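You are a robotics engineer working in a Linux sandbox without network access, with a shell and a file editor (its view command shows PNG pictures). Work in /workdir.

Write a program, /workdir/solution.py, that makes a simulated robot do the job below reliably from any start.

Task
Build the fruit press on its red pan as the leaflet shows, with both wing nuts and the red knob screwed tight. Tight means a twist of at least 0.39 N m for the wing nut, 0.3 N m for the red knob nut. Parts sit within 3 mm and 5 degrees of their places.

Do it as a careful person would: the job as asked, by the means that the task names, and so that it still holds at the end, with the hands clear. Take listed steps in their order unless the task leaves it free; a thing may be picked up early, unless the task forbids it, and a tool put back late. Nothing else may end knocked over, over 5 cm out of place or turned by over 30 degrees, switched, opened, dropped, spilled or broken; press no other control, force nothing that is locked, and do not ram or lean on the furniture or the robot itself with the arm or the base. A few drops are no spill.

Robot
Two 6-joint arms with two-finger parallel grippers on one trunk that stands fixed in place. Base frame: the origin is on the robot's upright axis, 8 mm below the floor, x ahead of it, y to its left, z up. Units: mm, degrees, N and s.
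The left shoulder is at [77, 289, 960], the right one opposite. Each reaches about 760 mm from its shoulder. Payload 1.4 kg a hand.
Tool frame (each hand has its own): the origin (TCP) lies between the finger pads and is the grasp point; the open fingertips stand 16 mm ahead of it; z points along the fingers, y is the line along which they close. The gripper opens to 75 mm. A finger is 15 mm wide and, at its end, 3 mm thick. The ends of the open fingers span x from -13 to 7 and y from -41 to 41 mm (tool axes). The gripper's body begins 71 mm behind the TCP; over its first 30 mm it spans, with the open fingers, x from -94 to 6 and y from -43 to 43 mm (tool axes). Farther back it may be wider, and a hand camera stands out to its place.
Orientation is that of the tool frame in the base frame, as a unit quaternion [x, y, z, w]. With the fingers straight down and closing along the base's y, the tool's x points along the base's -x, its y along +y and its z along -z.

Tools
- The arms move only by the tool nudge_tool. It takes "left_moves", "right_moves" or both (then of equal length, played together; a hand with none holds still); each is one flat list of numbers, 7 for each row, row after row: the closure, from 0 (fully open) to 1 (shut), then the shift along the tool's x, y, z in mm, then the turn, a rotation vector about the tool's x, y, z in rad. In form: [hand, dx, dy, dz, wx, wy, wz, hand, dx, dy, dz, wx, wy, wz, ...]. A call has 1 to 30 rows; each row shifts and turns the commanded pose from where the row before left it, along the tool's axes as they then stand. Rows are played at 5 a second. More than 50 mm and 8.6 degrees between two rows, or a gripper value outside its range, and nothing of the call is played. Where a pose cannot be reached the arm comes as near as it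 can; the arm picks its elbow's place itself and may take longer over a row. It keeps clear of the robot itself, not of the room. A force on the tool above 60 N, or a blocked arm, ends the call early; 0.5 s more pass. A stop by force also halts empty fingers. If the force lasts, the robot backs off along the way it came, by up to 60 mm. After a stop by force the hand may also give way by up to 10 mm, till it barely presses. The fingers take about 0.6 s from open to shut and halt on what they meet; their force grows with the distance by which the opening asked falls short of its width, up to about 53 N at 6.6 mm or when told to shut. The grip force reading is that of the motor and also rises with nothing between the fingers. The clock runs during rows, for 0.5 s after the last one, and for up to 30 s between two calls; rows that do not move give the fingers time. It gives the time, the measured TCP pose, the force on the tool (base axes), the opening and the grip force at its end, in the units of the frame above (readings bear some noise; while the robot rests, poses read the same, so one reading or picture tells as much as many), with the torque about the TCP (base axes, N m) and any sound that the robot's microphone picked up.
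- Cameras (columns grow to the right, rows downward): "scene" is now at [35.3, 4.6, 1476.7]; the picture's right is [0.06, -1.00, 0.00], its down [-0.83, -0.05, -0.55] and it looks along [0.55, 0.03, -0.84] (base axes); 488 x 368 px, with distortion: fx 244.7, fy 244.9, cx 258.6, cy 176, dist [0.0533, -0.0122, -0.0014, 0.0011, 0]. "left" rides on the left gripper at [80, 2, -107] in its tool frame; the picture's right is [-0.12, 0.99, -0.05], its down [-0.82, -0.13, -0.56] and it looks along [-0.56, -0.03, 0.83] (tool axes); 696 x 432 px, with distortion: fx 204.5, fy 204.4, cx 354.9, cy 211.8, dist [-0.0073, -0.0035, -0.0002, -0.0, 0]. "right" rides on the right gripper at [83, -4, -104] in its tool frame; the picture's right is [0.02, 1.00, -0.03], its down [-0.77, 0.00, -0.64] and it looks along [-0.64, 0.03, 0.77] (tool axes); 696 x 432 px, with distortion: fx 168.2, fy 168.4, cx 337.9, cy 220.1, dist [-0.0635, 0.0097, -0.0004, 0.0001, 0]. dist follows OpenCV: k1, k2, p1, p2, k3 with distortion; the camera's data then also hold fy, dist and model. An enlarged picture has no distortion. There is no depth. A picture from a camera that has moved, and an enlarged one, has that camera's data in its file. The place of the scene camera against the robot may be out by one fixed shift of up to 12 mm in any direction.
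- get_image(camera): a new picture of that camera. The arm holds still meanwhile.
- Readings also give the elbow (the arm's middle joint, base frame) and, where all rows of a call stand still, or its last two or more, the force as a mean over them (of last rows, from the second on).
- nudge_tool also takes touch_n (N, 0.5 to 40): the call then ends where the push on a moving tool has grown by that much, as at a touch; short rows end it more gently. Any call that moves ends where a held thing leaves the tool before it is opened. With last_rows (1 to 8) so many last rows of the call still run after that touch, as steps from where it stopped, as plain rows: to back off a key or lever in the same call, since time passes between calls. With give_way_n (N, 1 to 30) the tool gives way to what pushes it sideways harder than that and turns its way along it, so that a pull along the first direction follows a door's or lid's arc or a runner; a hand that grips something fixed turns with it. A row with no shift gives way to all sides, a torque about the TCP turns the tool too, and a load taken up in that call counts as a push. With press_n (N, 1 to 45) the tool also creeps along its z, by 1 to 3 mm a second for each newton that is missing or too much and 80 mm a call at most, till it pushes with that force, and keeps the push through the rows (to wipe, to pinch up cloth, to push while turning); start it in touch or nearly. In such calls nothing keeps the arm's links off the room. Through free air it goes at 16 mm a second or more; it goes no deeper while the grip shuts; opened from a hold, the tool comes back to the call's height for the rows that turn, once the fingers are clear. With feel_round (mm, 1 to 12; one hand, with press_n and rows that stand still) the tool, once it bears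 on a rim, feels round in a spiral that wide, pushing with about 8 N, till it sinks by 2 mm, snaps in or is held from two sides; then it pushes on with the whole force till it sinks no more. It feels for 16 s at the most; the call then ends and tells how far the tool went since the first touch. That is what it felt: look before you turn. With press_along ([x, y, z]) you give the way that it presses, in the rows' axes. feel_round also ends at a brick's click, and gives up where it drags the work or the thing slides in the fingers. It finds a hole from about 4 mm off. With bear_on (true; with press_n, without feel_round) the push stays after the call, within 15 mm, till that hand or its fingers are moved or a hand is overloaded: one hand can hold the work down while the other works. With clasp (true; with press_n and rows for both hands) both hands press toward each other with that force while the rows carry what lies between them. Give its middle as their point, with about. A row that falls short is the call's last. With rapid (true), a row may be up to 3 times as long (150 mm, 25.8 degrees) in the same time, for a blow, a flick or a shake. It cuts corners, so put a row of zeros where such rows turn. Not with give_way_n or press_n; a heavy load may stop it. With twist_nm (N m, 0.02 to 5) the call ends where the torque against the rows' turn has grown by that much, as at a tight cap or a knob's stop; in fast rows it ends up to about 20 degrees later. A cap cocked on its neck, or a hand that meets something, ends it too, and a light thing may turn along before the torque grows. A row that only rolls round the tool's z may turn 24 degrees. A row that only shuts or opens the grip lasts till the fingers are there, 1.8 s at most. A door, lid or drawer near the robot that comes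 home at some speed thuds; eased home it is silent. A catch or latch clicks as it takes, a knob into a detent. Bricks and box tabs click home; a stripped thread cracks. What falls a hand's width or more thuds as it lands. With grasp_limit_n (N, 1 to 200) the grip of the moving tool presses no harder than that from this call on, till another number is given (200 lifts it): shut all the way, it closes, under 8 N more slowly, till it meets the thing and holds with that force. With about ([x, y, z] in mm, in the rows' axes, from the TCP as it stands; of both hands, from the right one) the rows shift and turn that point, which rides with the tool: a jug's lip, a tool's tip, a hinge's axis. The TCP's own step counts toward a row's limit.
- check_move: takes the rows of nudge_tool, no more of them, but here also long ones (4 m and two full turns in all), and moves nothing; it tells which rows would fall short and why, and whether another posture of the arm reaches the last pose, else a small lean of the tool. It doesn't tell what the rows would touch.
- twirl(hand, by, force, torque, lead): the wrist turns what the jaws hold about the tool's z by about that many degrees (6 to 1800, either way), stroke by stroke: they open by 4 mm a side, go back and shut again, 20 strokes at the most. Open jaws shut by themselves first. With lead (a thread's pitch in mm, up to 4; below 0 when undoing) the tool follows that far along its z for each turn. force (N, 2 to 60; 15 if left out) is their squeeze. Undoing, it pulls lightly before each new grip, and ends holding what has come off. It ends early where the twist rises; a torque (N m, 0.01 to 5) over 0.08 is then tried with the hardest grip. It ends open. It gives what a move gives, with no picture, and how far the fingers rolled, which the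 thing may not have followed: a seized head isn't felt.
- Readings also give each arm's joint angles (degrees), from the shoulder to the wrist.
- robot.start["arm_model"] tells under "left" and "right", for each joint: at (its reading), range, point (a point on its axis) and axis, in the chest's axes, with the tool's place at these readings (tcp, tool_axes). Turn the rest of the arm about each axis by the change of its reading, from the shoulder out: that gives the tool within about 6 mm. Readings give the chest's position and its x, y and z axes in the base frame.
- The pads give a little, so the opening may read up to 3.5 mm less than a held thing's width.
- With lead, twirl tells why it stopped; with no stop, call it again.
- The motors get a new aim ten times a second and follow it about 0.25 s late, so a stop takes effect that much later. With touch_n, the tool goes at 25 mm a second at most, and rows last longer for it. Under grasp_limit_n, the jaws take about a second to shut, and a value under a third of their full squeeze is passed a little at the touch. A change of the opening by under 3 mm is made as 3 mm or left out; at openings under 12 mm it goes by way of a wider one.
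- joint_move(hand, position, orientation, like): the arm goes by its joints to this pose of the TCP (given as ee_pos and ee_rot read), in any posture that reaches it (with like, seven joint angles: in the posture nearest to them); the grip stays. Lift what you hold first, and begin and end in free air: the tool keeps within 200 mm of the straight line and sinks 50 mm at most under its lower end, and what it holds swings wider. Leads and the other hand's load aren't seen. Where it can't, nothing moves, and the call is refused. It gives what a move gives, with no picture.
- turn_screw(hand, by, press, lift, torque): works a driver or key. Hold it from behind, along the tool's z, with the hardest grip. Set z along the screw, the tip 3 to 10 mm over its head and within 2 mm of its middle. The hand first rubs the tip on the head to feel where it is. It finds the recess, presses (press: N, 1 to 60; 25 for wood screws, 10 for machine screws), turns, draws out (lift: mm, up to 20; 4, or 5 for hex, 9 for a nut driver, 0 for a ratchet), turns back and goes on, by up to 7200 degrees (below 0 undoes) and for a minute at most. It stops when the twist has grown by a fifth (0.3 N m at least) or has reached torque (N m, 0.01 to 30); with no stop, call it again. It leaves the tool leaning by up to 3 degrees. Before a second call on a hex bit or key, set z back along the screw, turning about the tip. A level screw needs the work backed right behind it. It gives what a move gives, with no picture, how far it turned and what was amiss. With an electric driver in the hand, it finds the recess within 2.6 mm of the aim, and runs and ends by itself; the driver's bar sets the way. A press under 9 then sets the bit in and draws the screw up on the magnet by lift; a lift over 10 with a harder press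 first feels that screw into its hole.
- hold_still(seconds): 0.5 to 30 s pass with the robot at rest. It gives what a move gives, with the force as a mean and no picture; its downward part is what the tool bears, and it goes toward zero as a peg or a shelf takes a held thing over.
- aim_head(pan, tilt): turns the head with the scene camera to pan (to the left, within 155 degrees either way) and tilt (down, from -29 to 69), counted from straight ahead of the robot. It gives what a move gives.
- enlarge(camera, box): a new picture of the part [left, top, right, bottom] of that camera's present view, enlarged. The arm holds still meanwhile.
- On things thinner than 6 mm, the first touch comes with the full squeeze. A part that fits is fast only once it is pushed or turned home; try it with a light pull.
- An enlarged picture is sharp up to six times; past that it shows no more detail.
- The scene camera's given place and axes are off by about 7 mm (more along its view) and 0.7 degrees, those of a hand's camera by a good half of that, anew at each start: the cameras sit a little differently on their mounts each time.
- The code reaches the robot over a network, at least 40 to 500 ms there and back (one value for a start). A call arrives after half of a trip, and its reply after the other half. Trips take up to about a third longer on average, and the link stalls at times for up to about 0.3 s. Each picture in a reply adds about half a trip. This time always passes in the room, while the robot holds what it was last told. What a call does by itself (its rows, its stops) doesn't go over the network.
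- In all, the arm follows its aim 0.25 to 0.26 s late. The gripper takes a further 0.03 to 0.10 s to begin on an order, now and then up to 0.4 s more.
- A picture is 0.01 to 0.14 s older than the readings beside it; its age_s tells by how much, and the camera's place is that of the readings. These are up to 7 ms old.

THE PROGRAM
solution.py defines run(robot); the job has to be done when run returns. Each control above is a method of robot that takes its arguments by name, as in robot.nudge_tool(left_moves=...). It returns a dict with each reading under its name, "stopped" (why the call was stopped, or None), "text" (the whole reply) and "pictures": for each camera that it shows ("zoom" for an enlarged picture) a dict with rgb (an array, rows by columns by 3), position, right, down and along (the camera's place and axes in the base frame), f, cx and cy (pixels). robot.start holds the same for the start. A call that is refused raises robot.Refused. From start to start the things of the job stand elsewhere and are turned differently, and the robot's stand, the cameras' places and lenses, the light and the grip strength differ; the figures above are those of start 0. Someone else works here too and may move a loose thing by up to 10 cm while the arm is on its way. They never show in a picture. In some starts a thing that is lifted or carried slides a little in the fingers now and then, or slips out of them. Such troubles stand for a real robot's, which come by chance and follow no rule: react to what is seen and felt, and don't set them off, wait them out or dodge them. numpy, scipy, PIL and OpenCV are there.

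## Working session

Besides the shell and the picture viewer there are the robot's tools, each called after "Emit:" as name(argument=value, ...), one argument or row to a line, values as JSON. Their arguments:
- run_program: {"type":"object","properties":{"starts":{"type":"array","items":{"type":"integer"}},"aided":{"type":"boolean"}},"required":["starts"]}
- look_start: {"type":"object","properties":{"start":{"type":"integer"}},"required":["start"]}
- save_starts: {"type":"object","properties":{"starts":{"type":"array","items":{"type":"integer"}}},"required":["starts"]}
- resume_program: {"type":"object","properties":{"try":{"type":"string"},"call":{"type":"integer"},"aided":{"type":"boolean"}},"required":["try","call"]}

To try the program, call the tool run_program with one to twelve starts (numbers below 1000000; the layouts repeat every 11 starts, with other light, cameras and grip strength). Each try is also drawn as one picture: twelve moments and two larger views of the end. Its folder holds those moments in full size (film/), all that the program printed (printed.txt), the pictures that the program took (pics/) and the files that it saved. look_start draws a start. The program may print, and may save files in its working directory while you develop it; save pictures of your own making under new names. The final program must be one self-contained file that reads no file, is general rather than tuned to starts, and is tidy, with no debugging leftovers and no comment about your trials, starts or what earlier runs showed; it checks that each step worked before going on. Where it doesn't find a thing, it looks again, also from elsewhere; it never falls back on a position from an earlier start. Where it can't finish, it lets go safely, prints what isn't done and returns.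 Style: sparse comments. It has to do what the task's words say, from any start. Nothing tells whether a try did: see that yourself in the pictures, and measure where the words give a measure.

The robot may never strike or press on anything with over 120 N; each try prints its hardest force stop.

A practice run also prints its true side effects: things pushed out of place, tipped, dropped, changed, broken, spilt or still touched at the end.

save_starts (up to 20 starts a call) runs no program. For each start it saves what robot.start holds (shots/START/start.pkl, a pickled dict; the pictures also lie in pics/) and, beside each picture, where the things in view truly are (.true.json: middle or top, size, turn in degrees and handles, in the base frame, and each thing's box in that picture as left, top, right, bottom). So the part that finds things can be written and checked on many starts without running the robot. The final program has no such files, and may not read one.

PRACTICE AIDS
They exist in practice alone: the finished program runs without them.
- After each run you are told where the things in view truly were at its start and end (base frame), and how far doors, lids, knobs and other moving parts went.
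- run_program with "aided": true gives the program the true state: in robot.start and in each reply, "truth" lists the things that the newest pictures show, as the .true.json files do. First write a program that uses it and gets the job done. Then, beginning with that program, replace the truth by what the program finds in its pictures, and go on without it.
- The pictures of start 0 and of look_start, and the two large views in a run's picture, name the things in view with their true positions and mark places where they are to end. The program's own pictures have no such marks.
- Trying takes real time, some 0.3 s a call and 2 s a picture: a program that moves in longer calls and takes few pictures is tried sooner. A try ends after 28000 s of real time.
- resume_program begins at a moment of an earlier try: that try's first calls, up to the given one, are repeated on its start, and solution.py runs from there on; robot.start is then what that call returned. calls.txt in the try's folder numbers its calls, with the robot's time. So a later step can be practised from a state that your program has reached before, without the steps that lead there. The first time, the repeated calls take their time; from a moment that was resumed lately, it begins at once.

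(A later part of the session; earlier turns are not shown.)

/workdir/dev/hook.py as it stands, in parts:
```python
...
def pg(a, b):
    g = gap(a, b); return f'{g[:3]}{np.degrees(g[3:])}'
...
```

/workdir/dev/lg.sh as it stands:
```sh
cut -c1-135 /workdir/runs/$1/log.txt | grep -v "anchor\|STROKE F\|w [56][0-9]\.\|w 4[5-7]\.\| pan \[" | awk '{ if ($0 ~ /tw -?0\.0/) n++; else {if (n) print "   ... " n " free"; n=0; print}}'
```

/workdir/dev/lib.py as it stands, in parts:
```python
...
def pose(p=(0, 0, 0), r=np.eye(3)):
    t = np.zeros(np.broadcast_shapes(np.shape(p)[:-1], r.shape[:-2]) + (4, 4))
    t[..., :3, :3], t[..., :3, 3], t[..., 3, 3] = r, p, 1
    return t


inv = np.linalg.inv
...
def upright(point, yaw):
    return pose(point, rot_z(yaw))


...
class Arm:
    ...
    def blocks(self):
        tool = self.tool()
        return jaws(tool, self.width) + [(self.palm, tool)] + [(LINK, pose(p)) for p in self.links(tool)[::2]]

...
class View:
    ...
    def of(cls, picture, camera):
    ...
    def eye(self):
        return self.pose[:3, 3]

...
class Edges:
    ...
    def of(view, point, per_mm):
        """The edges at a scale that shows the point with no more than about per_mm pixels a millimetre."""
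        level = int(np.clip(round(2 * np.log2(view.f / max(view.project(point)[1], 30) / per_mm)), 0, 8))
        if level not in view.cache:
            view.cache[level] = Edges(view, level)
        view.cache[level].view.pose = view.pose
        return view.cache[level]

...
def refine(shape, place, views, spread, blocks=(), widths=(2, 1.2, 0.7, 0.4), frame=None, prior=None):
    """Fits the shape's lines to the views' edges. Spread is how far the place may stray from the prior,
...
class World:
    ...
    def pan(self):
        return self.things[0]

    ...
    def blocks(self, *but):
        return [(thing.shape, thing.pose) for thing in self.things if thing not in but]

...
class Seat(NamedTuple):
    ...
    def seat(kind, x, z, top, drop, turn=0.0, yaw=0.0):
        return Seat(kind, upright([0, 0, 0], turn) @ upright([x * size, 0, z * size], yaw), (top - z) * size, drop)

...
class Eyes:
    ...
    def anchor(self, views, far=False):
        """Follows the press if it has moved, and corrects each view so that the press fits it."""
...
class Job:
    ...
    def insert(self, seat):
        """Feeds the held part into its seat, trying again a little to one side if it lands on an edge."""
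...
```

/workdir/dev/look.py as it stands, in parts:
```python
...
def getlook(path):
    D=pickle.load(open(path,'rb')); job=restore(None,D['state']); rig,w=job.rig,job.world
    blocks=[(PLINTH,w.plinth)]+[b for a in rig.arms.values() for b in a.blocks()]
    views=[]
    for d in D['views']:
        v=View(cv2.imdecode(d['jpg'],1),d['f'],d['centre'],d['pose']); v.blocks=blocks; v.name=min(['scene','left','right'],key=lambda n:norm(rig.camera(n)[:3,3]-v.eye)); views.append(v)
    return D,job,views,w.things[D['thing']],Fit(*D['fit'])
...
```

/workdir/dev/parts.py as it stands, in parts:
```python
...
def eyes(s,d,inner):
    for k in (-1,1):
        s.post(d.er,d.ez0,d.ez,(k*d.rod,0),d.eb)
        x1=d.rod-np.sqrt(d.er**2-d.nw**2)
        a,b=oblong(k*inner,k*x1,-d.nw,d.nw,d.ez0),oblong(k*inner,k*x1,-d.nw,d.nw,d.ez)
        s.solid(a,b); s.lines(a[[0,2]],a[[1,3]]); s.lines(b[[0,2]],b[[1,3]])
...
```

View /workdir/runs/038_start32/film.png

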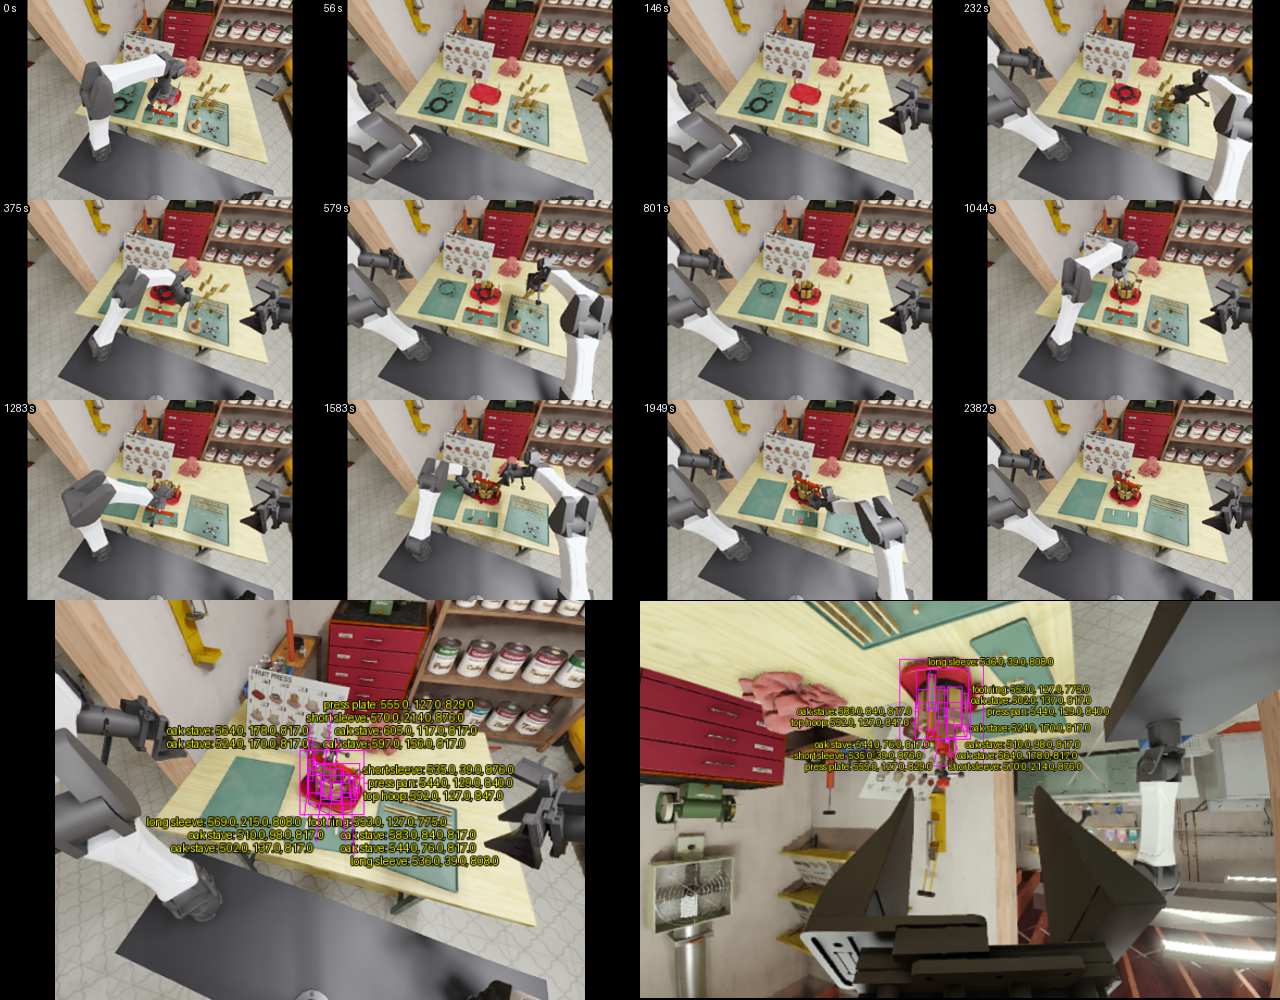

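```bash
cd /workdir && grep -h "SEATED plate" runs/*/log.txt | cut -c18-120 | tail -40; for s in 27 32; do grep -A22 "MOVE plate" runs/038_start$s/log.txt | cut -c1-150 | grep -v anchor; done; grep -n "plate" src/*.py
```

```text
  SEATED plate q0.75 s1.0 [-1.6 -0.2  1. ][-0.3 -0.  -0. ]
  SEATED plate q0.69 s1.4 [ 0.1 -0.3 -0.1][-0.4 -0.1 -0. ]
  SEATED plate q0.72 s1.2 [ 0.2 -2.5  1.1][-0.4 -0.1  0. ]
  SEATED plate q0.74 s1.0 [ 1.4 -0.   0. ][-0.3 -0.2 -0. ]
  SEATED plate q0.61 s1.1 [-1.2  0.4  1.7][-0.3  0.1  0. ]
  SEATED plate q0.73 s1.2 [ 0.1 -0.4  0.7][-0.1 -0.1 -0. ]
  SEATED plate q0.64 s1.4 [-1.6 -0.7  1.4][-0.1 -0.2 -0. ]
  SEATED plate q0.65 s1.0 [-1.3 -0.2  2.9][-0.4  0.   0. ]
  SEATED plate q0.65 s0.9 [ 0.6 -1.2  0.5][-0.2  0.2 -0. ]
  SEATED plate q0.68 s1.4 [ 0.8 -1.2  0.6][-0.1  0.  -0. ]
  SEATED plate q0.68 s1.1 [-1.8 -1.   0.7][-0.3 -0.1  0. ]
  SEATED plate q0.65 s1.1 [-0.6  0.4  0.6][-0.4  0.  -0. ]
  SEATED plate q0.69 s1.3 [ 0.5 -0.8  0.8][-0.2  0.1 -0. ]
  SEATED plate q0.71 s1.1 [-0.6 -1.7  0.4][-0.4 -0.1  0. ]
  SEATED plate q0.67 s1.2 [-0.9 -1.3  0.8][-0.   0.1  0. ]
  SEATED plate q0.67 s0.9 [-0.5 -1.1  0.5][-0.3  0.   0. ]
  SEATED plate q0.72 s0.9 [-0.7  0.2  0.1][-0.4 -0.1 -0. ]
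  SEATED plate q0.75 s1.2 [ 0.1 -0.3  0.4][-0.3 -0.  -0. ]
  SEATED plate q0.66 s1.2 [-2.  -1.8  1. ][-0.2  0.4  0. ]
  SEATED plate q0.75 s1.2 [-1.1 -1.1  0.2][-0.3 -0.3  0. ]
  SEATED plate q0.68 s1.4 [-1.  -1.1  0.3][-0.2 -0.2  0. ]
  SEATED plate q0.66 s1.1 [-1.1 -1.   0.7][-0.3  0.1  0. ]
  SEATED plate q0.69 s1.0 [-1.2  0.3  0.4][-0.5  0.   0. ]
  SEATED plate q0.75 s1.2 [-0.9 -2.1  0.5][-0.3 -0.1  0. ]
  SEATED plate q0.69 s1.4 [-0.5 -1.6  0.6][-0.2 -0.1 -0. ]
  SEATED plate q0.69 s1.1 [-0.4  0.4  1.9][ 0.1 -0.3  0. ]
  SEATED plate q0.67 s1.0 [ 0.  -2.7  1.3][-0.2 -0.1 -0. ]
 467   767   984 MOVE plate [ 299.6 -358.5  734.7] right direct cost 0.2 tilt 23 w 21.4 short 0.0
 471   774   990     WATCH [-0.3  0.4  1.4] [0.1 0.4 0.3] 0.63/1.3 0.63/1.0 0.63/1.0 0.67/2.0 0.76/2.0
 473   774   992     standing q0.72 s2.0 [-0.3  0.5  1.2][ 0.1 -0.2 -0. ]
 476   782   995     descended [ 1.   0.6 -0. ][-0.3 -0.2  0.1] [0.8 0.2 0.4]
 477   783   997     gripped 20.4 [0.6 1.  1. ] [0.4 0.2 0.8]
 481   788  1005     in_hand q0.77 s2.7 [-0.5  0.4  2.8][-0.  -0.2 -0. ]
 483   794  1010     aimed [ 0.3  0.  -1.4] [ 0.8  1.2 -0.8]
 484   796  1011     sink 90.7 [-0.2  0.  -2. ] [ 0.5 -0.9 -1.1] 20.4
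 485   798  1013     sink 60.0 [-0.7  0.1 -3.1] [ 0.4  0.1 -1. ] 20.4
 486   799  1014     sink 29.2 [-0.9 -0.2 -2.9] [ 0.4  0.3 -0.3] 20.4
 487   801  1017     sink -1.5 [-1.4 -0.3 -2.8] [-0.2 -0.9  0. ] 20.4
 492   804  1023   SEATED plate q0.75 s1.2 [-0.9 -2.1  0.5][-0.3 -0.1  0. ]
 494   813  1027 STATE 494 
 497   813  1033   ASKEW []
 497   813  1033 MOVE short sleeve [ 395.4 -463.5  734.2] right direct cost 2.4 tilt 23 w 18.4 short 0.0
 501   821  1040     WATCH [-2.3  1.8 -1.5] [-0.2 -0.4  0.2] 0.74/1.4 0.77/1.9 0.80/1.6
 503   821  1041     standing q0.84 s1.9 [ 0.2 -0.  -0.9][ 0.1 -0.  -0. ]
 506   827  1044     descended [-1.1  0.5 -0.6][ 0.1  0.1 -0.2] [ 0.   0.3 -0.5]
 507   829  1046     gripped 17.1 [-0.8  0.3  0. ] [-0.1  0.7  0.7]
 576  1074  1182 MOVE plate [ 369.4 -114.1  752.6] left direct cost 0.4 tilt 30 w 20.5 short 0.0
 582  1089  1191     WATCH [-3.1  2.3 -0.6] [ 0.9 -0.2 -0.7] 0.00/0.0 0.57/1.0 0.67/1.4 0.69/1.6 0.69/1.0
 584  1089  1193     standing q0.65 s1.7 [ 0.2 -0.2  0.3][ 0.  -0.4 -0. ]
 588  1100  1197     descended [ 0.2 -0.1 -0.4][-0.1  0.1 -0.1] [ 1.  -0.3  0.1]
 589  1102  1199     gripped 19.5 [-0.2  0.4 -0.2] [ 0.6 -1.5  2.7]
 593  1107  1208     in_hand q0.78 s2.8 [ 0.4 -0.6 -0.2][-0.2  0.7  0.1]
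 596  1116  1214     aimed [ 0.4 -0.1  0.8] [-2.5  0.5 -2.6]
 597  1118  1216     sink 86.4 [ 0.2 -0.2 -0.3] [ 2.3 -0.9  0.2] 19.5
 598  1120  1217     sink 57.1 [ 0.1 -0.5 -0.2] [ 0.4 -0.1 -0.5] 19.5
 599  1122  1219     sink 27.8 [ 0.  -0.2 -0.3] [ 0.3 -0.2 -0.9] 19.5
 600  1124  1221     sink -1.5 [-1.1  0.  -3.7] [ 0.4 -0.5 -0.6] 19.5
 605  1128  1228   SEATED plate q0.67 s1.0 [ 0.  -2.7  1.3][-0.2 -0.1 -0. ]
 607  1138  1232 STATE 607 
 610  1138  1237   ASKEW []
 610  1138  1238 MOVE short sleeve [ 465.2 -111.6  751.5] left direct cost 2.8 tilt 38 w 17.6 short 0.0
 616  1154  1247     WATCH [-0.5  1.3 -2.9] [-3.9  3.8 -0.3] 0.65/2.0 0.74/2.0 0.76/0.4 0.79/1.1 0.84/1.0
 619  1157  1251     WATCH [-2.2  1.1 -2.1] [-0.1 -0.5 -0.3] 0.65/2.0 0.74/2.0 0.78/0.4 0.80/1.0 0.84/1.0
 621  1157  1253     standing q0.75 s1.7 [ 0.5 -0.1 -0.9][-0.1 -0.1 -0. ]
 625  1167  1257     descended [ 0.2 -0.2  1.4][ 0.1  0.  -0.3] [0.8 0.1 0.3]
 626  1169  1258     gripped 16.8 [-0. -0.  2.] [ 0.  -0.7 -0.7]
src/plan.py:99:    "plate": [Hold(100, 20.4), Hold(106, 20.4, 1), Hold(80, 20.4, 4)],
src/plan.py:110:          "short sleeve": [(17.5, (21, 32))], "plate": [(20.4, (50, 80, 108))], "beam": [(14.4, (35, 50))],
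src/plan.py:490:            [seat("plate", 0, 0, 96, 3)],
src/shapes.py:102:    "plate": turned_shape(3, (42.1, 0, 13.2), (18.5, 15, 18.7), (10.2, 19, 122.6)),
src/shapes.py:109:TIPPED = {"stave": [(90, 0), (90, 90)], "long sleeve": [(90, 0)], "short sleeve": [(90, 0)], "plate": [(106, 0)],
src/survey.py:3:COUNTS = {"ring": 1, "hoop": 1, "plate": 1, "beam": 1, "handle": 1, "knob": 1, "nut": 2, "stave": 8,
src/survey.py:5:ALIKE = [["ring", "hoop"], ["plate"], ["beam"], ["handle"], ["knob"], ["nut"], ["stave"], ["long sleeve", "short sleeve"]]
src/survey.py:297:        self.clearings = np.array([self.of(kind)[0].at for kind in ("ring", "hoop", "plate")])
```

```bash
cd /workdir && cat src/shapes.py
```

```text
ROD, ROD_TOP, PAN_FLOOR, TRAY = 88.55, 164.0, 17.0, 5.2


def pan_shape():
    def rim(inset, z):
        arc = polygon(51.4 - inset, z, 24)[:7] + [64.9, 27.6, 0]
        return np.vstack([arc, arc[::-1] * [-1, 1, 1], arc * [-1, -1, 1], arc[::-1] * [1, -1, 1]])

    shape = Shape(4)
    shape.solid(rim(4, -PAN_FLOOR), rim(2.1, -8.3), rim(0, 0))
    shape.loops(rim(0, 9.6), rim(2.1, -8.3))
    edges = [rim(0, 0), rim(0, 9.6), rim(4.3, 9.6), rim(7, 0)]
    corners = [0, 3, 6, 7, 10, 13, 14, 17, 20, 21, 24, 27]
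    for a, b in zip(corners, np.roll(corners, 1)):
        shape.solid(*[edge[[a, b]] for edge in edges])
    for spout in (0, np.pi):
        shape.solid(*[turned(oblong(-13, 13, 77, 99, z), spout) for z in (-7, 8)])
    for x in (-ROD, ROD):
        shape.round([x, 0, 0], [x, 0, ROD_TOP], 4.6)
        for radius, z in (4.6, 0), (4.6, 146), (3.7, ROD_TOP):
            shape.circle(radius, z, (x, 0))
    return shape


def add_eyes(shape, radius, height, neck, root):
    for side in (-1, 1):
        shape.post(radius, 0, height, (side * ROD, 0), 5.2)
        low, high = [oblong(side * root, side * (ROD - np.sqrt(radius ** 2 - neck ** 2)), -neck, neck, z) for z in (0, height)]
        shape.solid(low, high)
        shape.lines([*low[::2], *high[::2]], [*low[1::2], *high[1::2]])


def band_shape(inner, outer, eye_height, pockets):
    shape = Shape()
    edges = [octagon(apothem, z) for apothem in (inner, outer) for z in (0, 16.3)]
    shape.loops(*edges)
    shape.lines([*edges[0], *edges[2]], [*edges[1], *edges[3]])
    for k in range(8):
        shape.solid(*[edge[[k - 1, k]] for edge in edges])
        if pockets:
            shape.loops(turned(oblong(46, 58.4, -16.5, 16.5, 16.3), k * np.pi / 4))
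    add_eyes(shape, 11.1, eye_height, 6.3, outer)
    return shape


def stave_shape():
    shape = Shape()
    low, high = [oblong(-15.8, 15.8, -5.5, 5.5, z) for z in (2.7, 90.4)]
    foot, top = [oblong(-14, 14, -3.8, 3.8, z) for z in (0, 93.1)]
    shape.solid(foot, low, high, top)
    shape.loops(low, high, top)
    shape.lines(low, high)
    return shape


def turned_shape(step, *posts, bore=0):
    shape = Shape(step)
    for post in posts:
        shape.post(*post, bore=bore)
    return shape


def beam_shape():
    shape = turned_shape(3, (15.7, 0, 21.5), (11.1, 64.4, 68.3))
    add_eyes(shape, 12, 14, 9.8, 12.3)
    shape.round([0, 0, 21.5], [0, 0, 64.4], 7.2)
    shape.prism(square(5.6, 68.3), square(5.25, 81))
    shape.round([0, 0, 81], [0, 0, 92], 3.5)
    shape.circle(2.9, 92)
    return shape


def nut_shape():
    shape = turned_shape(1.5, (9.4, 0, 12.1), bore=4.9)
    wing = np.array([[9, 0, 3.2], [19.2, 0, 10.2], [21, 0, 22], [13, 0, 22], [9, 0, 12.4]])
    for angle in (0, np.pi):
        shape.prism(turned(wing - [0, 2.05, 0], angle), turned(wing + [0, 2.05, 0], angle))
    return shape


def handle_shape():
    shape = Shape(2)
    shape.prism(square(11.9, 0), square(11.9, 12.4))
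    shape.loops(square(6.6, 12.4))
    for way in polygon(1, 0, 4):
        shape.round(11.9 * way + 7.2 * UP, 37 * way + 7.2 * UP, 4.1)
        shape.post(7.25, 3.6, 11, 43.8 * way[:2])
        shape.solid(polygon(7.25, 11, 12, 43.8 * way), polygon(3.7, 14.6, 12, 43.8 * way))
        shape.circle(3.7, 14.6, 43.8 * way[:2])
    return shape


SHAPES = {
    "pan": pan_shape(),
    "ring": band_shape(43.4, 61, 10.3, True),
    "hoop": band_shape(59.2, 61.9, 16, False),
    "stave": stave_shape(),
    "long sleeve": turned_shape(2, (8.75, 0, 60.4), bore=5.15),
    "short sleeve": turned_shape(2, (8.75, 0, 41.5), bore=5.15),
    "plate": turned_shape(3, (42.1, 0, 13.2), (18.5, 15, 18.7), (10.2, 19, 122.6)),
    "beam": beam_shape(),
    "nut": nut_shape(),
    "handle": handle_shape(),
    "knob": turned_shape(1.5, (8, 0, 7), (15, 7, 18.2)),
}
SYMMETRY = {"pan": 2, "ring": 2, "hoop": 2, "stave": 2, "beam": 2, "nut": 2, "handle": 4}
TIPPED = {"stave": [(90, 0), (90, 90)], "long sleeve": [(90, 0)], "short sleeve": [(90, 0)], "plate": [(106, 0)],
          "beam": [(95, 0)], "nut": [(109, 0), (90, 0)], "knob": [(45, 0), (90, 0)]}
REVERSIBLE = ("stave", "long sleeve", "short sleeve")


def finger_shape():
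    """The finger on the tool's +y side with the jaws shut."""
    shape = Shape()
    cuts = [np.array([[back, inner, z], [5.5, inner, z], [5.5, front, z], [max(back, -12), front, z], [back, rear, z]])
            for z, back, inner, front, rear in [(15.5, -7, 0, 3, 3), (0, -20.5, 0, 5, 4), (-12, -31, 0, 9, 5),
                                                (-35, -54, 1, 20, 8), (-46, -72, 2, 27, 12), (-52, -98, 2, 30, 20),
                                                (-70, -98, 2, 30, 20)]]
    for a, b in zip(cuts, cuts[1:]):
        shape.solid(a, b)
    return shape


def palm_shape(camera):
    shape = Shape(7)
    shape.solid(oblong(-95, 6, -44, 44, -56), oblong(-95, 6, -44, 44, -90))
    shape.solid(oblong(-95, -70, -17, 17, -90), oblong(-95, -70, -17, 17, -112))
    shape.round([-44, 0, -90], [-44, 0, -180], 30)
    x, y, z = camera
    shape.solid(*[oblong(x - 14, x + 18, y - 14, y + 14, z + dz) for dz in (4, -30)])
    shape.solid(*[oblong(-20, x, min(y, 0) - 12, max(y, 0) + 12, z + dz) for dz in (-10, -24)])
    return shape


FINGER = finger_shape()
LINK = Shape()
LINK.solid(polygon(28, -45, 6), polygon(52, 0, 6), polygon(28, 45, 6))
MIRROR = np.diag([1.0, -1, 1, 1])


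def jaws(tool, width):
    return [(FINGER, tool @ side @ pose([0, width / 2, 0])) for side in (np.eye(4), MIRROR)]
```

```bash
cd /workdir && cat dev/look.py dev/ed.py && grep -n "def proud" -A12 src/survey.py && ls runs/03[678]*/look*_end.pkl && sed -n 85,135p src/plan.py && sed -n 470,495p src/plan.py
```

```text
import os; os.environ['OPENBLAS_NUM_THREADS']='1'
import sys; sys.path.insert(0,'/workdir/dev')
from util import *
import lib
_src=open('/workdir/dev/hook.py').read()
exec(_src[_src.index('def restore'):_src.index('JOB = None')]); exec(_src[_src.index('def pg'):_src.index('def after')])
def getlook(path):
    D=pickle.load(open(path,'rb')); job=restore(None,D['state']); rig,w=job.rig,job.world
    blocks=[(PLINTH,w.plinth)]+[b for a in rig.arms.values() for b in a.blocks()]
    views=[]
    for d in D['views']:
        v=View(cv2.imdecode(d['jpg'],1),d['f'],d['centre'],d['pose']); v.blocks=blocks; v.name=min(['scene','left','right'],key=lambda n:norm(rig.camera(n)[:3,3]-v.eye)); views.append(v)
    return D,job,views,w.things[D['thing']],Fit(*D['fit'])
def draw(path,size=640):
    D,job,views,t,fit=getlook(path); t.pose=fit.pose
    return [label(overlay(v,job.world.blocks(),v.blocks,size=size),v.name+' '+pg(v.pose,job.rig.camera(v.name))) for v in views]
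if __name__=='__main__':
    ims=[i for p in sys.argv[2:] for i in draw(f'/workdir/runs/{sys.argv[1]}/look{p}.pkl',int(os.environ.get('SZ',620)))]
    sheet(ims,int(os.environ.get('COLS',3)))
def sub(f,a,b):
    f=f if '/' in f else f'/workdir/src/{f}.py'
    s=open(f).read(); assert s.count(a)==1,(f,a,s.count(a)); open(f,'w').write(s.replace(a,b))
def cut(f,a,b,new):
    """replace from marker a up to (not including) marker b"""
    f=f if '/' in f else f'/workdir/src/{f}.py'
    s=open(f).read(); assert s.count(a)==1,(f,a,s.count(a)); i=s.index(a); j=s.index(b,i+1) if b else len(s); open(f,'w').write(s[:i]+new+s[j:])
112:    def proud(self, thing, seat):
113-        """How much higher a part sits in its seat than those that are already on the press do in theirs."""
114-        def rise(part, place):
115-            return np.mean(part.corners()[:, 2] - apply(self.pan.pose @ place, part.shape.corners)[:, 2])
116-
117-        return rise(thing, seat.place) - np.median([0.7] + [rise(other, other.seat.place) for other in self.built()[1:]])
118-
119-    def move_press(self, place):
120-        change = place @ inv(self.pan.pose)
121-        for thing in self.built():
122-            thing.pose = change @ thing.pose
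123-
124-    def resize(self, size):
runs/036_start22/look1042_end.pkl
runs/036_start23/look903_end.pkl
runs/036_start25/look1192_end.pkl
runs/036_start26/look896_end.pkl
runs/037_start27/look537_end.pkl
runs/037_start28/look951_end.pkl
runs/037_start29/look1032_end.pkl
runs/037_start30/look1044_end.pkl
runs/038_start27/look1058_end.pkl
runs/038_start28/look974_end.pkl
runs/038_start31/look1079_end.pkl
runs/038_start32/look1124_end.pkl


def stave_holds(low, cost):
    return ([Hold(low, 11, cost + abs(x) / 8, at=(x, 0)) for x in (-7, 0, 7)] +
            [Hold(low, 11, cost + 1 + abs(twist) / 7, twist=twist) for twist in (-36, -24, -12, 12, 24, 36)] +
            [Hold(low, 31.6, cost + 0.5, 90)])


HOLDS = {
    "ring": band_holds(52.2, 17.6, [(4, 0)]),
    "hoop": band_holds(60.55, 2.7, [(6, 0), (8, 0.7)]),
    "stave": stave_holds(72, 0) + stave_holds(80, 1) + [Hold(84, 11, 3), Hold(84, 31.6, 3, 90), Hold(68, 31.6, 4, 90, (0, -5.5))],
    "long sleeve": [Hold(40, 17.5), Hold(47, 17.5, 0.7), Hold(32, 17.5, 4, at=(-2.5, 0))],
    "short sleeve": [Hold(21, 17.5), Hold(28, 17.5, 0.7), Hold(21, 17.5, 4, at=(-2.5, 0))],
    "plate": [Hold(100, 20.4), Hold(106, 20.4, 1), Hold(80, 20.4, 4)],
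    "beam": [Hold(70, 11), Hold(70, 11, 0, 90), Hold(5, 31.4, 1)],
    "nut": [Hold(3, 18.8, abs(skew) / 9, skew) for skew in (-17, 0, 17)] +
           [Hold(3, 18.8, 4 + twist / 8, 19 * way, twist=twist * way) for twist in (12, 24, 36) for way in (-1, 1)] +
           [Hold(10, 42, 3 + (skew / 10) ** 2, 90 + skew) for skew in (-24, -12, 0, 12, 24)],
    "handle": [Hold(2.6, 8.2, 0, azimuth, (24, 0)) for azimuth in (0, 180)],
    "knob": [Hold(5, 29.5)],
}
SPAN = {"nut": 42.0, "knob": 29.5}
# For each way in which a part may lie: its width, and where along its axis to pinch it.
WAISTS = {"stave": [(31.6, (46, 66, 83)), (11, (46, 66, 83))], "long sleeve": [(17.5, (30, 50))],
          "short sleeve": [(17.5, (21, 32))], "plate": [(20.4, (50, 80, 108))], "beam": [(14.4, (35, 50))],
          "nut": [(42, (18,))] * 2, "knob": [(29.5, (12.6,))] * 2}


def grasp_at(hold, tilt, size):
    axes = leaning(np.radians(hold.azimuth), tilt)
    pad = np.r_[hold.at, hold.low] * size + UP * 6.4 * (np.cos(tilt) + abs(np.sin(tilt)))
    tool, width = pose(pad - axes @ PAD, axes), hold.width * size
    return Grasp(tool, width, upright([0, 0, 0], np.radians(hold.twist)) @ tool,
                 max(width + 11, 16) + 0.5 * abs(hold.twist), hold.cost + 1.5 * tilt ** 2)


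def lying_holds(attitude, width, heights):
    return [Hold(max(z - 7, 1.8), width, 2 + abs(twist) / 5, azimuth, (x, y), twist)
            for x, y, z in apply(attitude, np.outer(heights, UP)) for azimuth in (-90, 90) for twist in (-36, -18, 0, 18, 36)]


def grasps(holds, shape, size, palm, attitude=np.eye(4)):
    """The grasps in which only the pads meet the part."""
    for hold, tilt in itertools.product(holds, TILTS):
        grasp = grasp_at(hold, tilt, size)
        grasp = grasp._replace(tool=inv(attitude) @ grasp.tool, approach=inv(attitude) @ grasp.approach)
        shut, wide = [min(shape.distance(apply(at, finger.skin)).min() for finger, at in jaws(tool, width))
                      for tool, width in ((grasp.tool, grasp.width), (grasp.approach, grasp.opening))]
        if shut > -0.8 and wide > 0.5 and shape.distance(apply(grasp.tool, palm.skin)).min() > 5:
            yield grasp._replace(cost=grasp.cost + 4 * max(0, -shut) + 0.7 * max(0, 3.5 - wide))
    tools, cost = facing(arm, world, spots, azimuths, point)
    return tools[cost.argmin()]


class Seat(NamedTuple):
    """Where a part belongs in the pan's frame, how far above that it enters, and from how high it may be let go."""
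    kind: str
    place: np.ndarray
    entry: float
    drop: float


def seats(size):
    def seat(kind, x, z, top, drop, turn=0.0, yaw=0.0):
        return Seat(kind, upright([0, 0, 0], turn) @ upright([x * size, 0, z * size], yaw), (top - z) * size, drop)

    return [[seat("ring", 0, 0, ROD_TOP, 6)],
            [seat("stave", 52.2, 3, 16.3, 6, k * np.pi / 4, np.pi / 2) for k in range(8)],
            [seat("long sleeve", x, 10.6, ROD_TOP, 45) for x in (-ROD, ROD)],
            [seat("hoop", 0, 71.9, ROD_TOP, 23)],
            [seat("plate", 0, 0, 96, 3)],
            [seat("short sleeve", x, 89, ROD_TOP, 10) for x in (-ROD, ROD)],
            [seat("beam", 0, 132.4, ROD_TOP, 3)],
            [seat("nut", x, 146.4, ROD_TOP, 2) for x in (-ROD, ROD)],
            [seat("handle", 0, 200.7, 224.4, 2)],
            [seat("knob", 0, 213.1, 224.4, 2)]]
```

```bash
cd /workdir && cat src/fit.py
```

```text
EDGE = 7.0
BINS = 12


def contrast(gx, gy, nx, ny):
    across, along = gx * nx + gy * ny, gy * nx - gx * ny
    return np.maximum(np.sqrt((across ** 2).sum(axis=-1)) - np.sqrt((along ** 2).sum(axis=-1)), 0)


class Edges:
    """The edges of a view, shrunk by half octaves."""

    def __init__(self, view, level):
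        shrink = 2 ** (-level / 2)
        rgb = cv2.GaussianBlur(view.rgb, (0, 0), 0.4 / shrink) if level else view.rgb
        size = tuple(int(n * shrink) for n in rgb.shape[1::-1])
        rgb = cv2.warpAffine(rgb, np.eye(2, 3) * shrink, size)
        valid = cv2.warpAffine(view.valid.astype(np.uint8), np.eye(2, 3) * shrink, size, flags=cv2.INTER_NEAREST)
        self.view = View(rgb, view.f * shrink, view.centre * shrink, view.pose, valid > 0)
        tone = cv2.GaussianBlur(np.sqrt(rgb.astype(np.float32) + 6) * 22, (0, 0), 0.8)
        self.slopes = [cv2.Scharr(tone, -1, dx, 1 - dx, scale=0.06) for dx in (1, 0)]
        if view.fresh is not None:
            self.slopes *= cv2.warpAffine(np.float32(view.fresh), np.eye(2, 3) * shrink, size)[..., None]

    @staticmethod
    def of(view, point, per_mm):
        """The edges at a scale that shows the point with no more than about per_mm pixels a millimetre."""
        level = int(np.clip(round(2 * np.log2(view.f / max(view.project(point)[1], 30) / per_mm)), 0, 8))
        if level not in view.cache:
            view.cache[level] = Edges(view, level)
        view.cache[level].view.pose = view.pose
        return view.cache[level]

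    def normals(self, points, tangents):
        uv = self.view.project(points)[0]
        way = self.view.project(points + 0.1 * tangents)[0] - uv
        return uv, unit(way[:, ::-1] * [1, -1] + 1e-9)

    def nearest(self, uv, normal, width):
        """Offset along each normal to the likeliest edge within about width pixels, and how clear that edge is."""
        offsets = np.arange(-int(4.4 * width) - 2, int(4.4 * width) + 3) / 2
        spots = uv[:, None] + offsets[:, None] * normal[:, None]
        side = (normal[:, ::-1] * [1.2, -1.2])[:, None]
        gx, gy = [sum(cv2.remap(g, (spots + k * side).astype(np.float32), None, cv2.INTER_LINEAR) for k in (-1, 0, 1)) / 3
                  for g in self.slopes]
        size = contrast(gx, gy, normal[:, 0, None, None], normal[:, 1, None, None])
        size = ndimage.convolve1d(size, [0.25, 0.5, 0.25], axis=1)
        before, here, after = size[:, :-2], size[:, 1:-1], size[:, 2:]
        peak = (here > before) & (here >= after)
        places = offsets[1:-1] + peak * (before - after) / np.minimum(before + after - 2 * here, -1e-6) / 4
        clear = peak * here ** 2 / (here ** 2 + EDGE ** 2)
        best = np.arange(len(uv)), (clear * here ** 0.3 * np.exp(-0.5 * (places / width) ** 2)).argmax(axis=1)
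        return places[best], clear[best]

    def evidence(self):
        """For each direction, how much more of an edge lies at each pixel than around it."""
        gx, gy = self.slopes
        xx, xy, yy = [cv2.GaussianBlur((a * b).sum(axis=2), (0, 0), 0.7) for a, b in ((gx, gx), (gx, gy), (gy, gy))]
        angle, size = np.arctan2(2 * xy, xx - yy) / 2, np.hypot(2 * xy, xx - yy)
        v, u = np.indices(size.shape, np.float32)
        clear = size / (size + EDGE ** 2) * ndimage.binary_erosion(self.view.valid, iterations=3)
        for k in (-1, 1):
            clear *= size >= cv2.remap(size, u + k * np.cos(angle), v + k * np.sin(angle), cv2.INTER_LINEAR)
        maps = []
        for k in range(BINS):
            own = (clear * np.clip(1.7 - np.abs(wrap(angle - k * np.pi / BINS, np.pi)) * BINS / np.pi, 0, 1)).astype(np.float32)
            near = np.minimum(3 * cv2.GaussianBlur(own, (0, 0), 1.2), 1)
            maps.append(np.uint8(120 * (near - cv2.blur(near, (17, 17)) + 1) + 0.5))
        return maps


def visible(shape, place, view, blocks=()):
    """The points and directions of the shape's lines that the view shows, and their share of those facing it."""
    eye = apply(inv(place), view.eye)
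    points, tangents = shape.outline(eye)
    facing = ~shape.hides(points, eye, -0.35)
    points, tangents = apply(place, points[facing]), tangents[facing] @ place[:3, :3].T
    uv, depth = view.project(points)
    seen = view.inside(uv, 4) & (depth > 25)
    for other, at in [*view.blocks, *blocks]:
        if seen.any():
            back = inv(at)
            seen[seen] = ~other.hides(apply(back, points[seen]), apply(back, view.eye), -0.2)
    return points[seen], tangents[seen], seen.mean() if len(seen) else 0.0


def scan(shape, places, views, cell, count=0, axes=np.eye(3)[:2], blocks=(), most=80):
    """How well the shape's lines meet edges, for each place shifted by up to count cells along both axes."""
    size = 2 * count + 1
    total = np.zeros((len(places), size, size), np.float32)
    for view in views:
        edges = Edges.of(view, places[0][:3, 3], 1.7 / cell)
        small = edges.view
        lens = np.array([[small.f, 0, small.centre[0]], [0, small.f, small.centre[1]], [0, 0, 1]]) @ view.pose[:3, :3].T
        warp = np.c_[lens @ axes.T * cell, np.zeros(3)]
        for sheet, place in zip(total, places):
            points, tangents, share = visible(shape, place, view, blocks)
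            pick = np.unique(np.linspace(0, len(points) - 1, min(len(points), most)).astype(int))
            normal = edges.normals(points[pick], tangents[pick])[1]
            bins = np.round(np.arctan2(normal[:, 1], normal[:, 0]) * BINS / np.pi).astype(int) % BINS
            votes = np.zeros((size, size), np.float32)
            for corner, k in zip((points[pick] - view.eye - count * cell * axes.sum(axis=0)) @ lens.T, bins):
                warp[:, 2] = corner
                votes += cv2.warpPerspective(edges.evidence[k], warp, (size, size), borderValue=120,
                                             flags=cv2.INTER_LINEAR | cv2.WARP_INVERSE_MAP)
            if len(pick):
                sheet += (votes / len(pick) / 120 - 1) * share
    return total / len(views)


def peaks(scores, places, cell, number, axes=np.eye(3)[:2]):
    """The best separate maxima of a scan, as scores and places."""
    best, count = scores.max(axis=0), scores.shape[1] // 2
    rows, columns = np.nonzero(best == ndimage.maximum_filter(best, 5))
    order = np.argsort(-best[rows, columns])[:number]
    return [(best[j, i], nudged(places[scores[:, j, i].argmax()], np.r_[(np.array([i, j]) - count) * cell @ axes, 0, 0, 0]))
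            for j, i in zip(rows[order], columns[order])]


def hunches(shape, places, views, cell, count, number, blocks, axes=np.eye(3)[:2]):
    """Starting places for fits, from a scan around the given ones."""
    scores = scan(shape, places, views, cell, count, axes, blocks, 110)
    scores -= 0.003 * np.hypot(*np.mgrid[-count:count + 1, -count:count + 1])
    return [place for _, place in peaks(scores, places, cell, number, axes)]


class Fit(NamedTuple):
    pose: np.ndarray
    quality: float
    seen: float
    size: float


def refine(shape, place, views, spread, blocks=(), widths=(2, 1.2, 0.7, 0.4), frame=None, prior=None):
    """Fits the shape's lines to the views' edges. Spread is how far the place may stray from the prior,
    as shifts and turns in the frame's axes; a seventh number lets the size change too."""
    prior = place if prior is None else prior
    frame = pose(place[:3, 3]) if frame is None else frame
    firm = np.r_[spread, 1e-6][:7] ** -2.0
    to_frame = np.kron(np.eye(2), frame[:3, :3].T)
    size, quality, seen = 1.0, 0.0, 0.0
    for width in widths:
        sights = []
        for view in views:
            points, tangents, share = visible(shape, place, view, blocks)
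            depth = view.project(points)[1]
            bands = np.log(depth.max(initial=1) / depth) // 0.5
            for band in np.unique(bands) if len(points) >= 8 else ():
                some = bands == band
                sights.append((Edges.of(view, points[some].mean(axis=0), 2.5 / width), apply(inv(place), points[some]),
                               tangents[some] @ place[:3, :3], share * some.mean(), min(1, 150 / len(points))))
        for _ in range(3):
            stray = np.r_[to_frame @ gap(place @ inv(prior) @ frame, frame), size - 1]
            lhs, rhs, marks = np.diag(firm), -firm * stray, []
            for edges, points, tangents, share, worth in sights:
                points, view = apply(place, points * size), edges.view
                uv, normal = edges.normals(points, tangents @ place[:3, :3].T)
                per_mm = view.f / view.project(points)[1]
                reach = max(1.2, width * np.median(per_mm))
                offset, clear = edges.nearest(uv, normal, reach)
                push = np.c_[normal, -((uv - view.centre) * normal).sum(axis=1) / view.f] @ view.pose[:3, :3].T * per_mm[:, None]
                slope = np.c_[np.c_[push, np.cross(points - frame[:3, 3], push)] @ to_frame.T,
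                              ((points - place[:3, 3]) * push).sum(axis=1)]
                weight = worth * clear / (offset ** 2 + (0.6 * reach) ** 2)
                lhs += slope.T @ (slope * weight[:, None])
                rhs += slope.T @ (weight * offset)
                marks.append([share * np.mean(clear * np.exp(-0.5 * (offset / max(0.8, 0.5 * reach)) ** 2)), share])
            step = np.linalg.solve(lhs, rhs)
            place = frame @ nudged(np.eye(4), step[:6]) @ inv(frame) @ place
            size += step[6]
            if marks:
                quality, seen = np.sum(marks, axis=0)
                quality /= seen
    return Fit(place, quality, seen, size)


def merit(fit):
    return fit.quality * fit.seen / (fit.seen + 0.5)


def likeliest(shape, starts, views, spread, blocks, **options):
    """The best of the fits from several places, with a little favour for the first."""
    fits = [refine(shape, start, views, spread, blocks, **options) for start in starts]
    return max(fits, key=lambda fit: merit(fit) + 0.015 * (fit is fits[0]))
```

```bash
cd /workdir && cat > dev/audit.py <<'EOF'
import glob,sys; sys.path.insert(0,'/workdir/dev')
from look import *
for run in sys.argv[1:]:
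    D,job,views,t,fit=getlook(glob.glob(f'/workdir/runs/{run}/look*_end.pkl')[0]); w=job.world
    job.eyes.anchor(views)
    h=w.of('handle')[0]; place=w.pan.pose@h.seat.place
    fits=[refine(h.shape,place@upright([0,0,-1],np.radians(a)),views,[1,1,1,.02,.02,.1],w.blocks(h)) for a in range(-44,45,4)]
    f=max(fits,key=merit)
    print(run,'handle',f'{f.quality:.2f}',pg(inv(place)@f.pose,np.eye(4)))
EOF
python3 dev/audit.py 036_start22 036_start23 036_start25 036_start26 037_start29 037_start30 038_start27 038_start28 038_start31 038_start32; COLS=3 SZ=600 python3 dev/look.py 038_start32 1124_end; sh dev/lg.sh 038_start27 | grep -A75 -m1 "BEAR" | cut -c1-150
```

```text
036_start22 handle 0.63 [ 0.2  0.1 -1.7][-0.1 -0.  -0.4]
036_start23 handle 0.63 [ 0.1  0.4 -0.9][-0.1 -0.1  0.2]
036_start25 handle 0.59 [-0.   0.6 -1.1][ 0.2  0.1 -0.3]
036_start26 handle 0.59 [ 0.3 -0.6 -1.2][-0.   0.1 -0.2]
037_start29 handle 0.62 [ 0.5 -0.7 -0.8][ 0.1  0.1 -0.3]
037_start30 handle 0.61 [-0.8 -0.2 -1.3][-0.  -0.  -0.3]
038_start27 handle 0.60 [ 0.9 -0.1 -1. ][ 0.1  0.1 -0. ]
038_start28 handle 0.58 [ 0.7  0.2 -1. ][ 0.   0.1 -0.4]
038_start31 handle 0.59 [-0.4 -0.5 -0.9][ 0.  -0.2  0.3]
038_start32 handle 0.62 [-0.5  0.3 -0.7][-0.  -0.   0.1]
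 676  1186  1587   BEAR yaw -175 [ 16.3  22.5 -45.    5. ]
 680  1192  1602   SEATED nut q0.66 s1.8 [-0.   0.4 -0.6][-0.2 -0.2 84.4]
 683  1199  1622     descended [0.9 0.9 1.6][-0.  -0.4 -0.1] [0.9 1.4 0.8]
 685  1202  1635     swing -4 [-0.3  0.4  2.5][ 0.2 -0.2 -1.4] [-0.6 -1.3  2. ] tw 0.29 w 18.6 G 55.2 H [ 1.   0.1 -0.2]
 686  1204  1641     swing -13 [-0.1  0.6  2.6][ 0.6 -0.2 -2.4] [-1.3 -1.   0.3] tw 0.42 w 18.7 G 55.0 H [ 1.   0.1 -0.2]
 687  1206  1648     swing -20 [-0.2  0.8  2.5][ 0.4 -0.4 -3. ] [-0.3 -0.8  0.3] tw 0.43 w 18.9 G 55.2 H [ 1.   0.1 -0.2]
 688  1207  1654     swing -27 [0.6 0.2 2.3][ 0.3 -0.4 -2.2] [ 0.3 -1.4  0.2] tw 0.31 w 19.3 G 55.2 H [ 0.9  0.2 -0.2]
   ... 1 free
 692  1210  1665   SEATED nut q0.59 s0.9 [ 0.1  0.4 -0.7][-0.7  0.2 68.7]
 692  1210  1665   BORE 0.40 held 5.1 [ 0.9  0.2 -0.3][ 0.1 -0.4 -0.2] [ 3.3 -0.9 -0.4]
 692  1210  1665   BEAR yaw 169 [ 31.5  15.  -50.    0. ]
 695  1214  1680   SEATED nut q0.69 s1.8 [-0.1  0.3 -0.7][ 0.2  0.  68.5]
 698  1221  1697     descended [ 0.3 -0.2 -0.7][-0.1  0.1 -0.1] [ 0.5  2.  -0.5]
   ... 1 free
 701  1226  1717     swing -18 [-0.6  1.   0.4][ 0.5  0.1 -2.8] [-0.6 -1.6 -0.4] tw 0.43 w 18.7 G 55.7 H [ 1.1  0.1 -0.3]
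 702  1228  1724     swing -25 [0.1 0.7 0.3][ 0.6 -0.  -2.6] [ 0.2 -0.6 -0.6] tw 0.42 w 19.2 G 55.0 H [ 1.1  0.3 -0.3]
 703  1230  1731     swing -32 [0.8 0.4 0.7][ 0.4 -0.1 -1.6] [-1.7  0.2  0.9] tw 0.25 w 19.3 G 54.9 H [ 1.1  0.3 -0.3]
   ... 1 free
 707  1233  1742   SEATED nut q0.62 s0.9 [ 0.2  0.6 -0.6][-0.5  0.2 68. ]
 707  1233  1742   BORE 0.40 held 5.1 [ 1.   0.3 -0.2][ 0.1 -0.5 -0.3] [ 1.5 -0.8  0.1]
 707  1233  1742   BEAR yaw 168 [ 32.9  15.  -50.    0. ]
 710  1237  1757   SEATED nut q0.70 s1.8 [ 0.   0.5 -0.5][ 0.1 -0.1 67.9]
 713  1244  1774     descended [-0.8  0.2 -2.2][-0.1  0.2 -0.1] [0.1 0.2 0.1]
   ... 1 free
 716  1249  1793     swing -18 [-0.8  1.  -2.1][ 0.6  0.3 -2.7] [-1.6 -1.9  1. ] tw 0.44 w 18.7 G 54.9 H [ 1.3  0.3 -0.2]
 717  1251  1798     swing -25 [-0.4  0.5 -2. ][ 0.8  0.3 -2.8] [-0.8 -2.   0.3] tw 0.45 w 19.0 G 55.5 H [ 1.3  0.3 -0.2]
 718  1252  1804     swing -31 [ 0.6  0.7 -2.2][ 0.6  0.2 -2.1] [-1.  -1.8  1.9] tw 0.31 w 19.2 G 55.1 H [ 1.3  0.3 -0.2]
   ... 1 free
 722  1255  1814   SEATED nut q0.64 s0.9 [ 0.1  0.6 -0.6][-0.9 -0.1 67.6]
 722  1255  1814   BORE 0.42 held 5.1 [ 1.3  0.3 -0.1][ 0.1 -0.6 -0.2] [ 2.6 -1.  -0.3]
 722  1255  1814   BEAR yaw 168 [ 33.6  15.  310.  325. ]
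 725  1258  1825   SEATED nut q0.64 s1.2 [ 0.3  0.5 -0.6][-0.5 -0.3 67.8]
 728  1265  1842     descended [-0.3  0.5 -1.7][-0.1  0.2  0. ] [0.9 0.8 0.2]
 730  1269  1854     swing 316 [-0.5  1.5 -1.7][ 0.  -0.1 -1.3] [-1.8 -0.5 -0.7] tw 0.28 w 19.0 G 54.6 H [ 1.3  0.3 -0.2]
 731  1270  1859     swing 310 [-0.6  1.1 -1.7][-0.3 -0.1 -3. ] [-2.  -2.6  1.2] tw 0.59 w 19.1 G 54.6 H [ 1.3  0.3 -0.2]
 732  1272  1863     swing 313 [-0.7  1.  -1.9][-0.4  0.3 -0.6] [ 3.  -0.9  1.8] tw 0.16 w 18.9 G 55.1 H [ 1.3  0.3 -0.2]
 735  1273  1873   SEATED nut q0.65 s1.8 [-0.5 -0.4 -1.5][-1.   0.4 65.1]
 735  1273  1873   BORE 0.56 held 5.1 [ 1.3  0.4 -0.1][ 0.1 -0.5 -0.2] [ 2.6 -0.8  0.1]
 741  1291  1910 STATE 741 
 744  1291  1916   ASKEW []
 744  1291  1916 MOVE nut [ 256.5 -186.9  733.4] left direct cost 3.1 tilt 45 w 19.7 short 0.0
 748  1300  1923     WATCH [-0.7 -0.3 -2.2] [0.1 0.9 1. ] 0.50/1.0 0.55/1.0
 750  1300  1924     standing q0.59 s1.0 [0.  3.1 0.4][ 0.2 -0.  -0.2]
 753  1306  1928     descended [-0.1  0.  -1.7][-0.   0.1  0.1] [-0.4 -0.2 -0.1]
 754  1307  1929     gripped 18.5 [ 0.5  0.5 -1.5] [ 0.4  0.4 -0.4]
 758  1311  1938     in_hand q0.61 s2.0 [-1.4 -0.2  3.3][-1.1 -0.2 -0.6]
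 760  1316  1943     aimed [0.3 0.1 1.4] [ 2.1 -0.3  0. ]
 761  1318  1946     sink 8.5 [ 1.   0.4 -2.2] [ 0.9 -0.7 -0.1] 18.5
 762  1320  1949     sink 5.0 [ 1.   0.5 -1.7] [-0.8  1.3 -0.6] 18.5
 767  1323  1957   SEATED nut q0.61 s2.9 [-0.2  0.8  5.2][ 0.2  0.  -0.2]
 769  1331  1962 STATE 769 
 769  1331  1962 SCREW nut left [ 45. -90.   0.]
 774  1342  1969     descended [ 0.6  0.5 -0.1][-0.   0.3 -0.4] [ 0.2 -0.2  0.8]
 778  1347  1976   SEATED nut q0.63 s1.2 [-0.   0.8  5.2][ -0.4  -0.1 178.8]
 781  1355  1981     descended [-0.2 -0.   0.6][0.  0.1 0. ] [-0.2 -0.9  0.4]
   ... 6 free
 796  1403  2084   SEATED nut q0.62 s0.9 [0.5 0.3 3.5][-0.3 -1.1 77.1]
   ... 6 free
 811  1459  2200   SEATED nut q0.62 s0.9 [0.2 0.4 1.4][-0.7 -1.6 73.3]
   ... 5 free
 823  1513  2322   !! nudge_tool stopped in row 16 (left hand): the torque grew by the amount asked; the commanded pose is now the meas
   ... 1 free
 826  1515  2328   SEATED nut q0.59 s0.9 [ 0.9  0.3 -0.6][-0.5 -0.3 83.6]
 826  1515  2328   BEAR yaw -176 [  6.  45. 270. 340.]
 830  1522  2348   SEATED nut q0.63 s1.4 [ 0.  0. -1.][ 0.2  0.5 84.8]
 834  1530  2368     descended [-0.1 -0.  -0. ][ 0.1  0.1 -0.1] [-0.7  1.5  0.3]
 836  1534  2379     swing 331 [-0.2  0.6  1.2][ 0.3 -0.1 -1.1] [ 1.3 -0.8  1.2] tw 0.18 w 19.0 G 54.9 H [ 1.   0.6 -0.5]
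 837  1536  2385     swing 322 [-0.2  0.5  1.3][ 0.4 -0.2 -1.3] [-0.1 -0.4  2.2] tw 0.33 w 19.0 G 55.0 H [ 1.   0.7 -0.4]
 838  1537  2391     swing 312 [-0.1  0.4  1.4][ 0.3 -0.2 -2.2] [-0.4 -2.7  1.2] tw 0.43 w 19.1 G 55.3 H [ 1.   0.7 -0.4]
 839  1539  2397     swing 305 [-0.2  0.3  1.3][-0.1 -0.4 -2.6] [ 0.4 -3.2  0.6] tw 0.58 w 19.1 G 54.7 H [ 1.   0.7 -0.5]
 840  1540  2403     swing 303 [-0.2  0.3  1.2][-0.2 -0.4 -3.2] [ 0.7 -3.7  0.6] tw 0.62 w 19.1 G 55.6 H [ 1.   0.7 -0.4]
 841  1542  2408     swing 300 [-0.4  0.4  1.3][-0.  -0.3 -3.6] [-0.3 -2.4  0.3] tw 0.72 w 19.1 G 55.3 H [ 1.   0.7 -0.4]
 842  1543  2412     swing 303 [-0.4  0.4  0.9][ 0.2 -0.1 -0.6] [-0.1 -1.9  1.9] tw 0.16 w 19.0 G 54.3 H [ 1.   0.7 -0.4]
 845  1544  2419   SEATED nut q0.60 s0.9 [-0.   0.5 -0.9][ 0.1  0.7 51.9]
 845  1544  2419   BORE 0.68 held 6.2 [1.  0.7 0.2][ 0.1  0.2 -0.4] [-1.8 -0.2  4. ]
 851  1561  2449 STATE 851 
```

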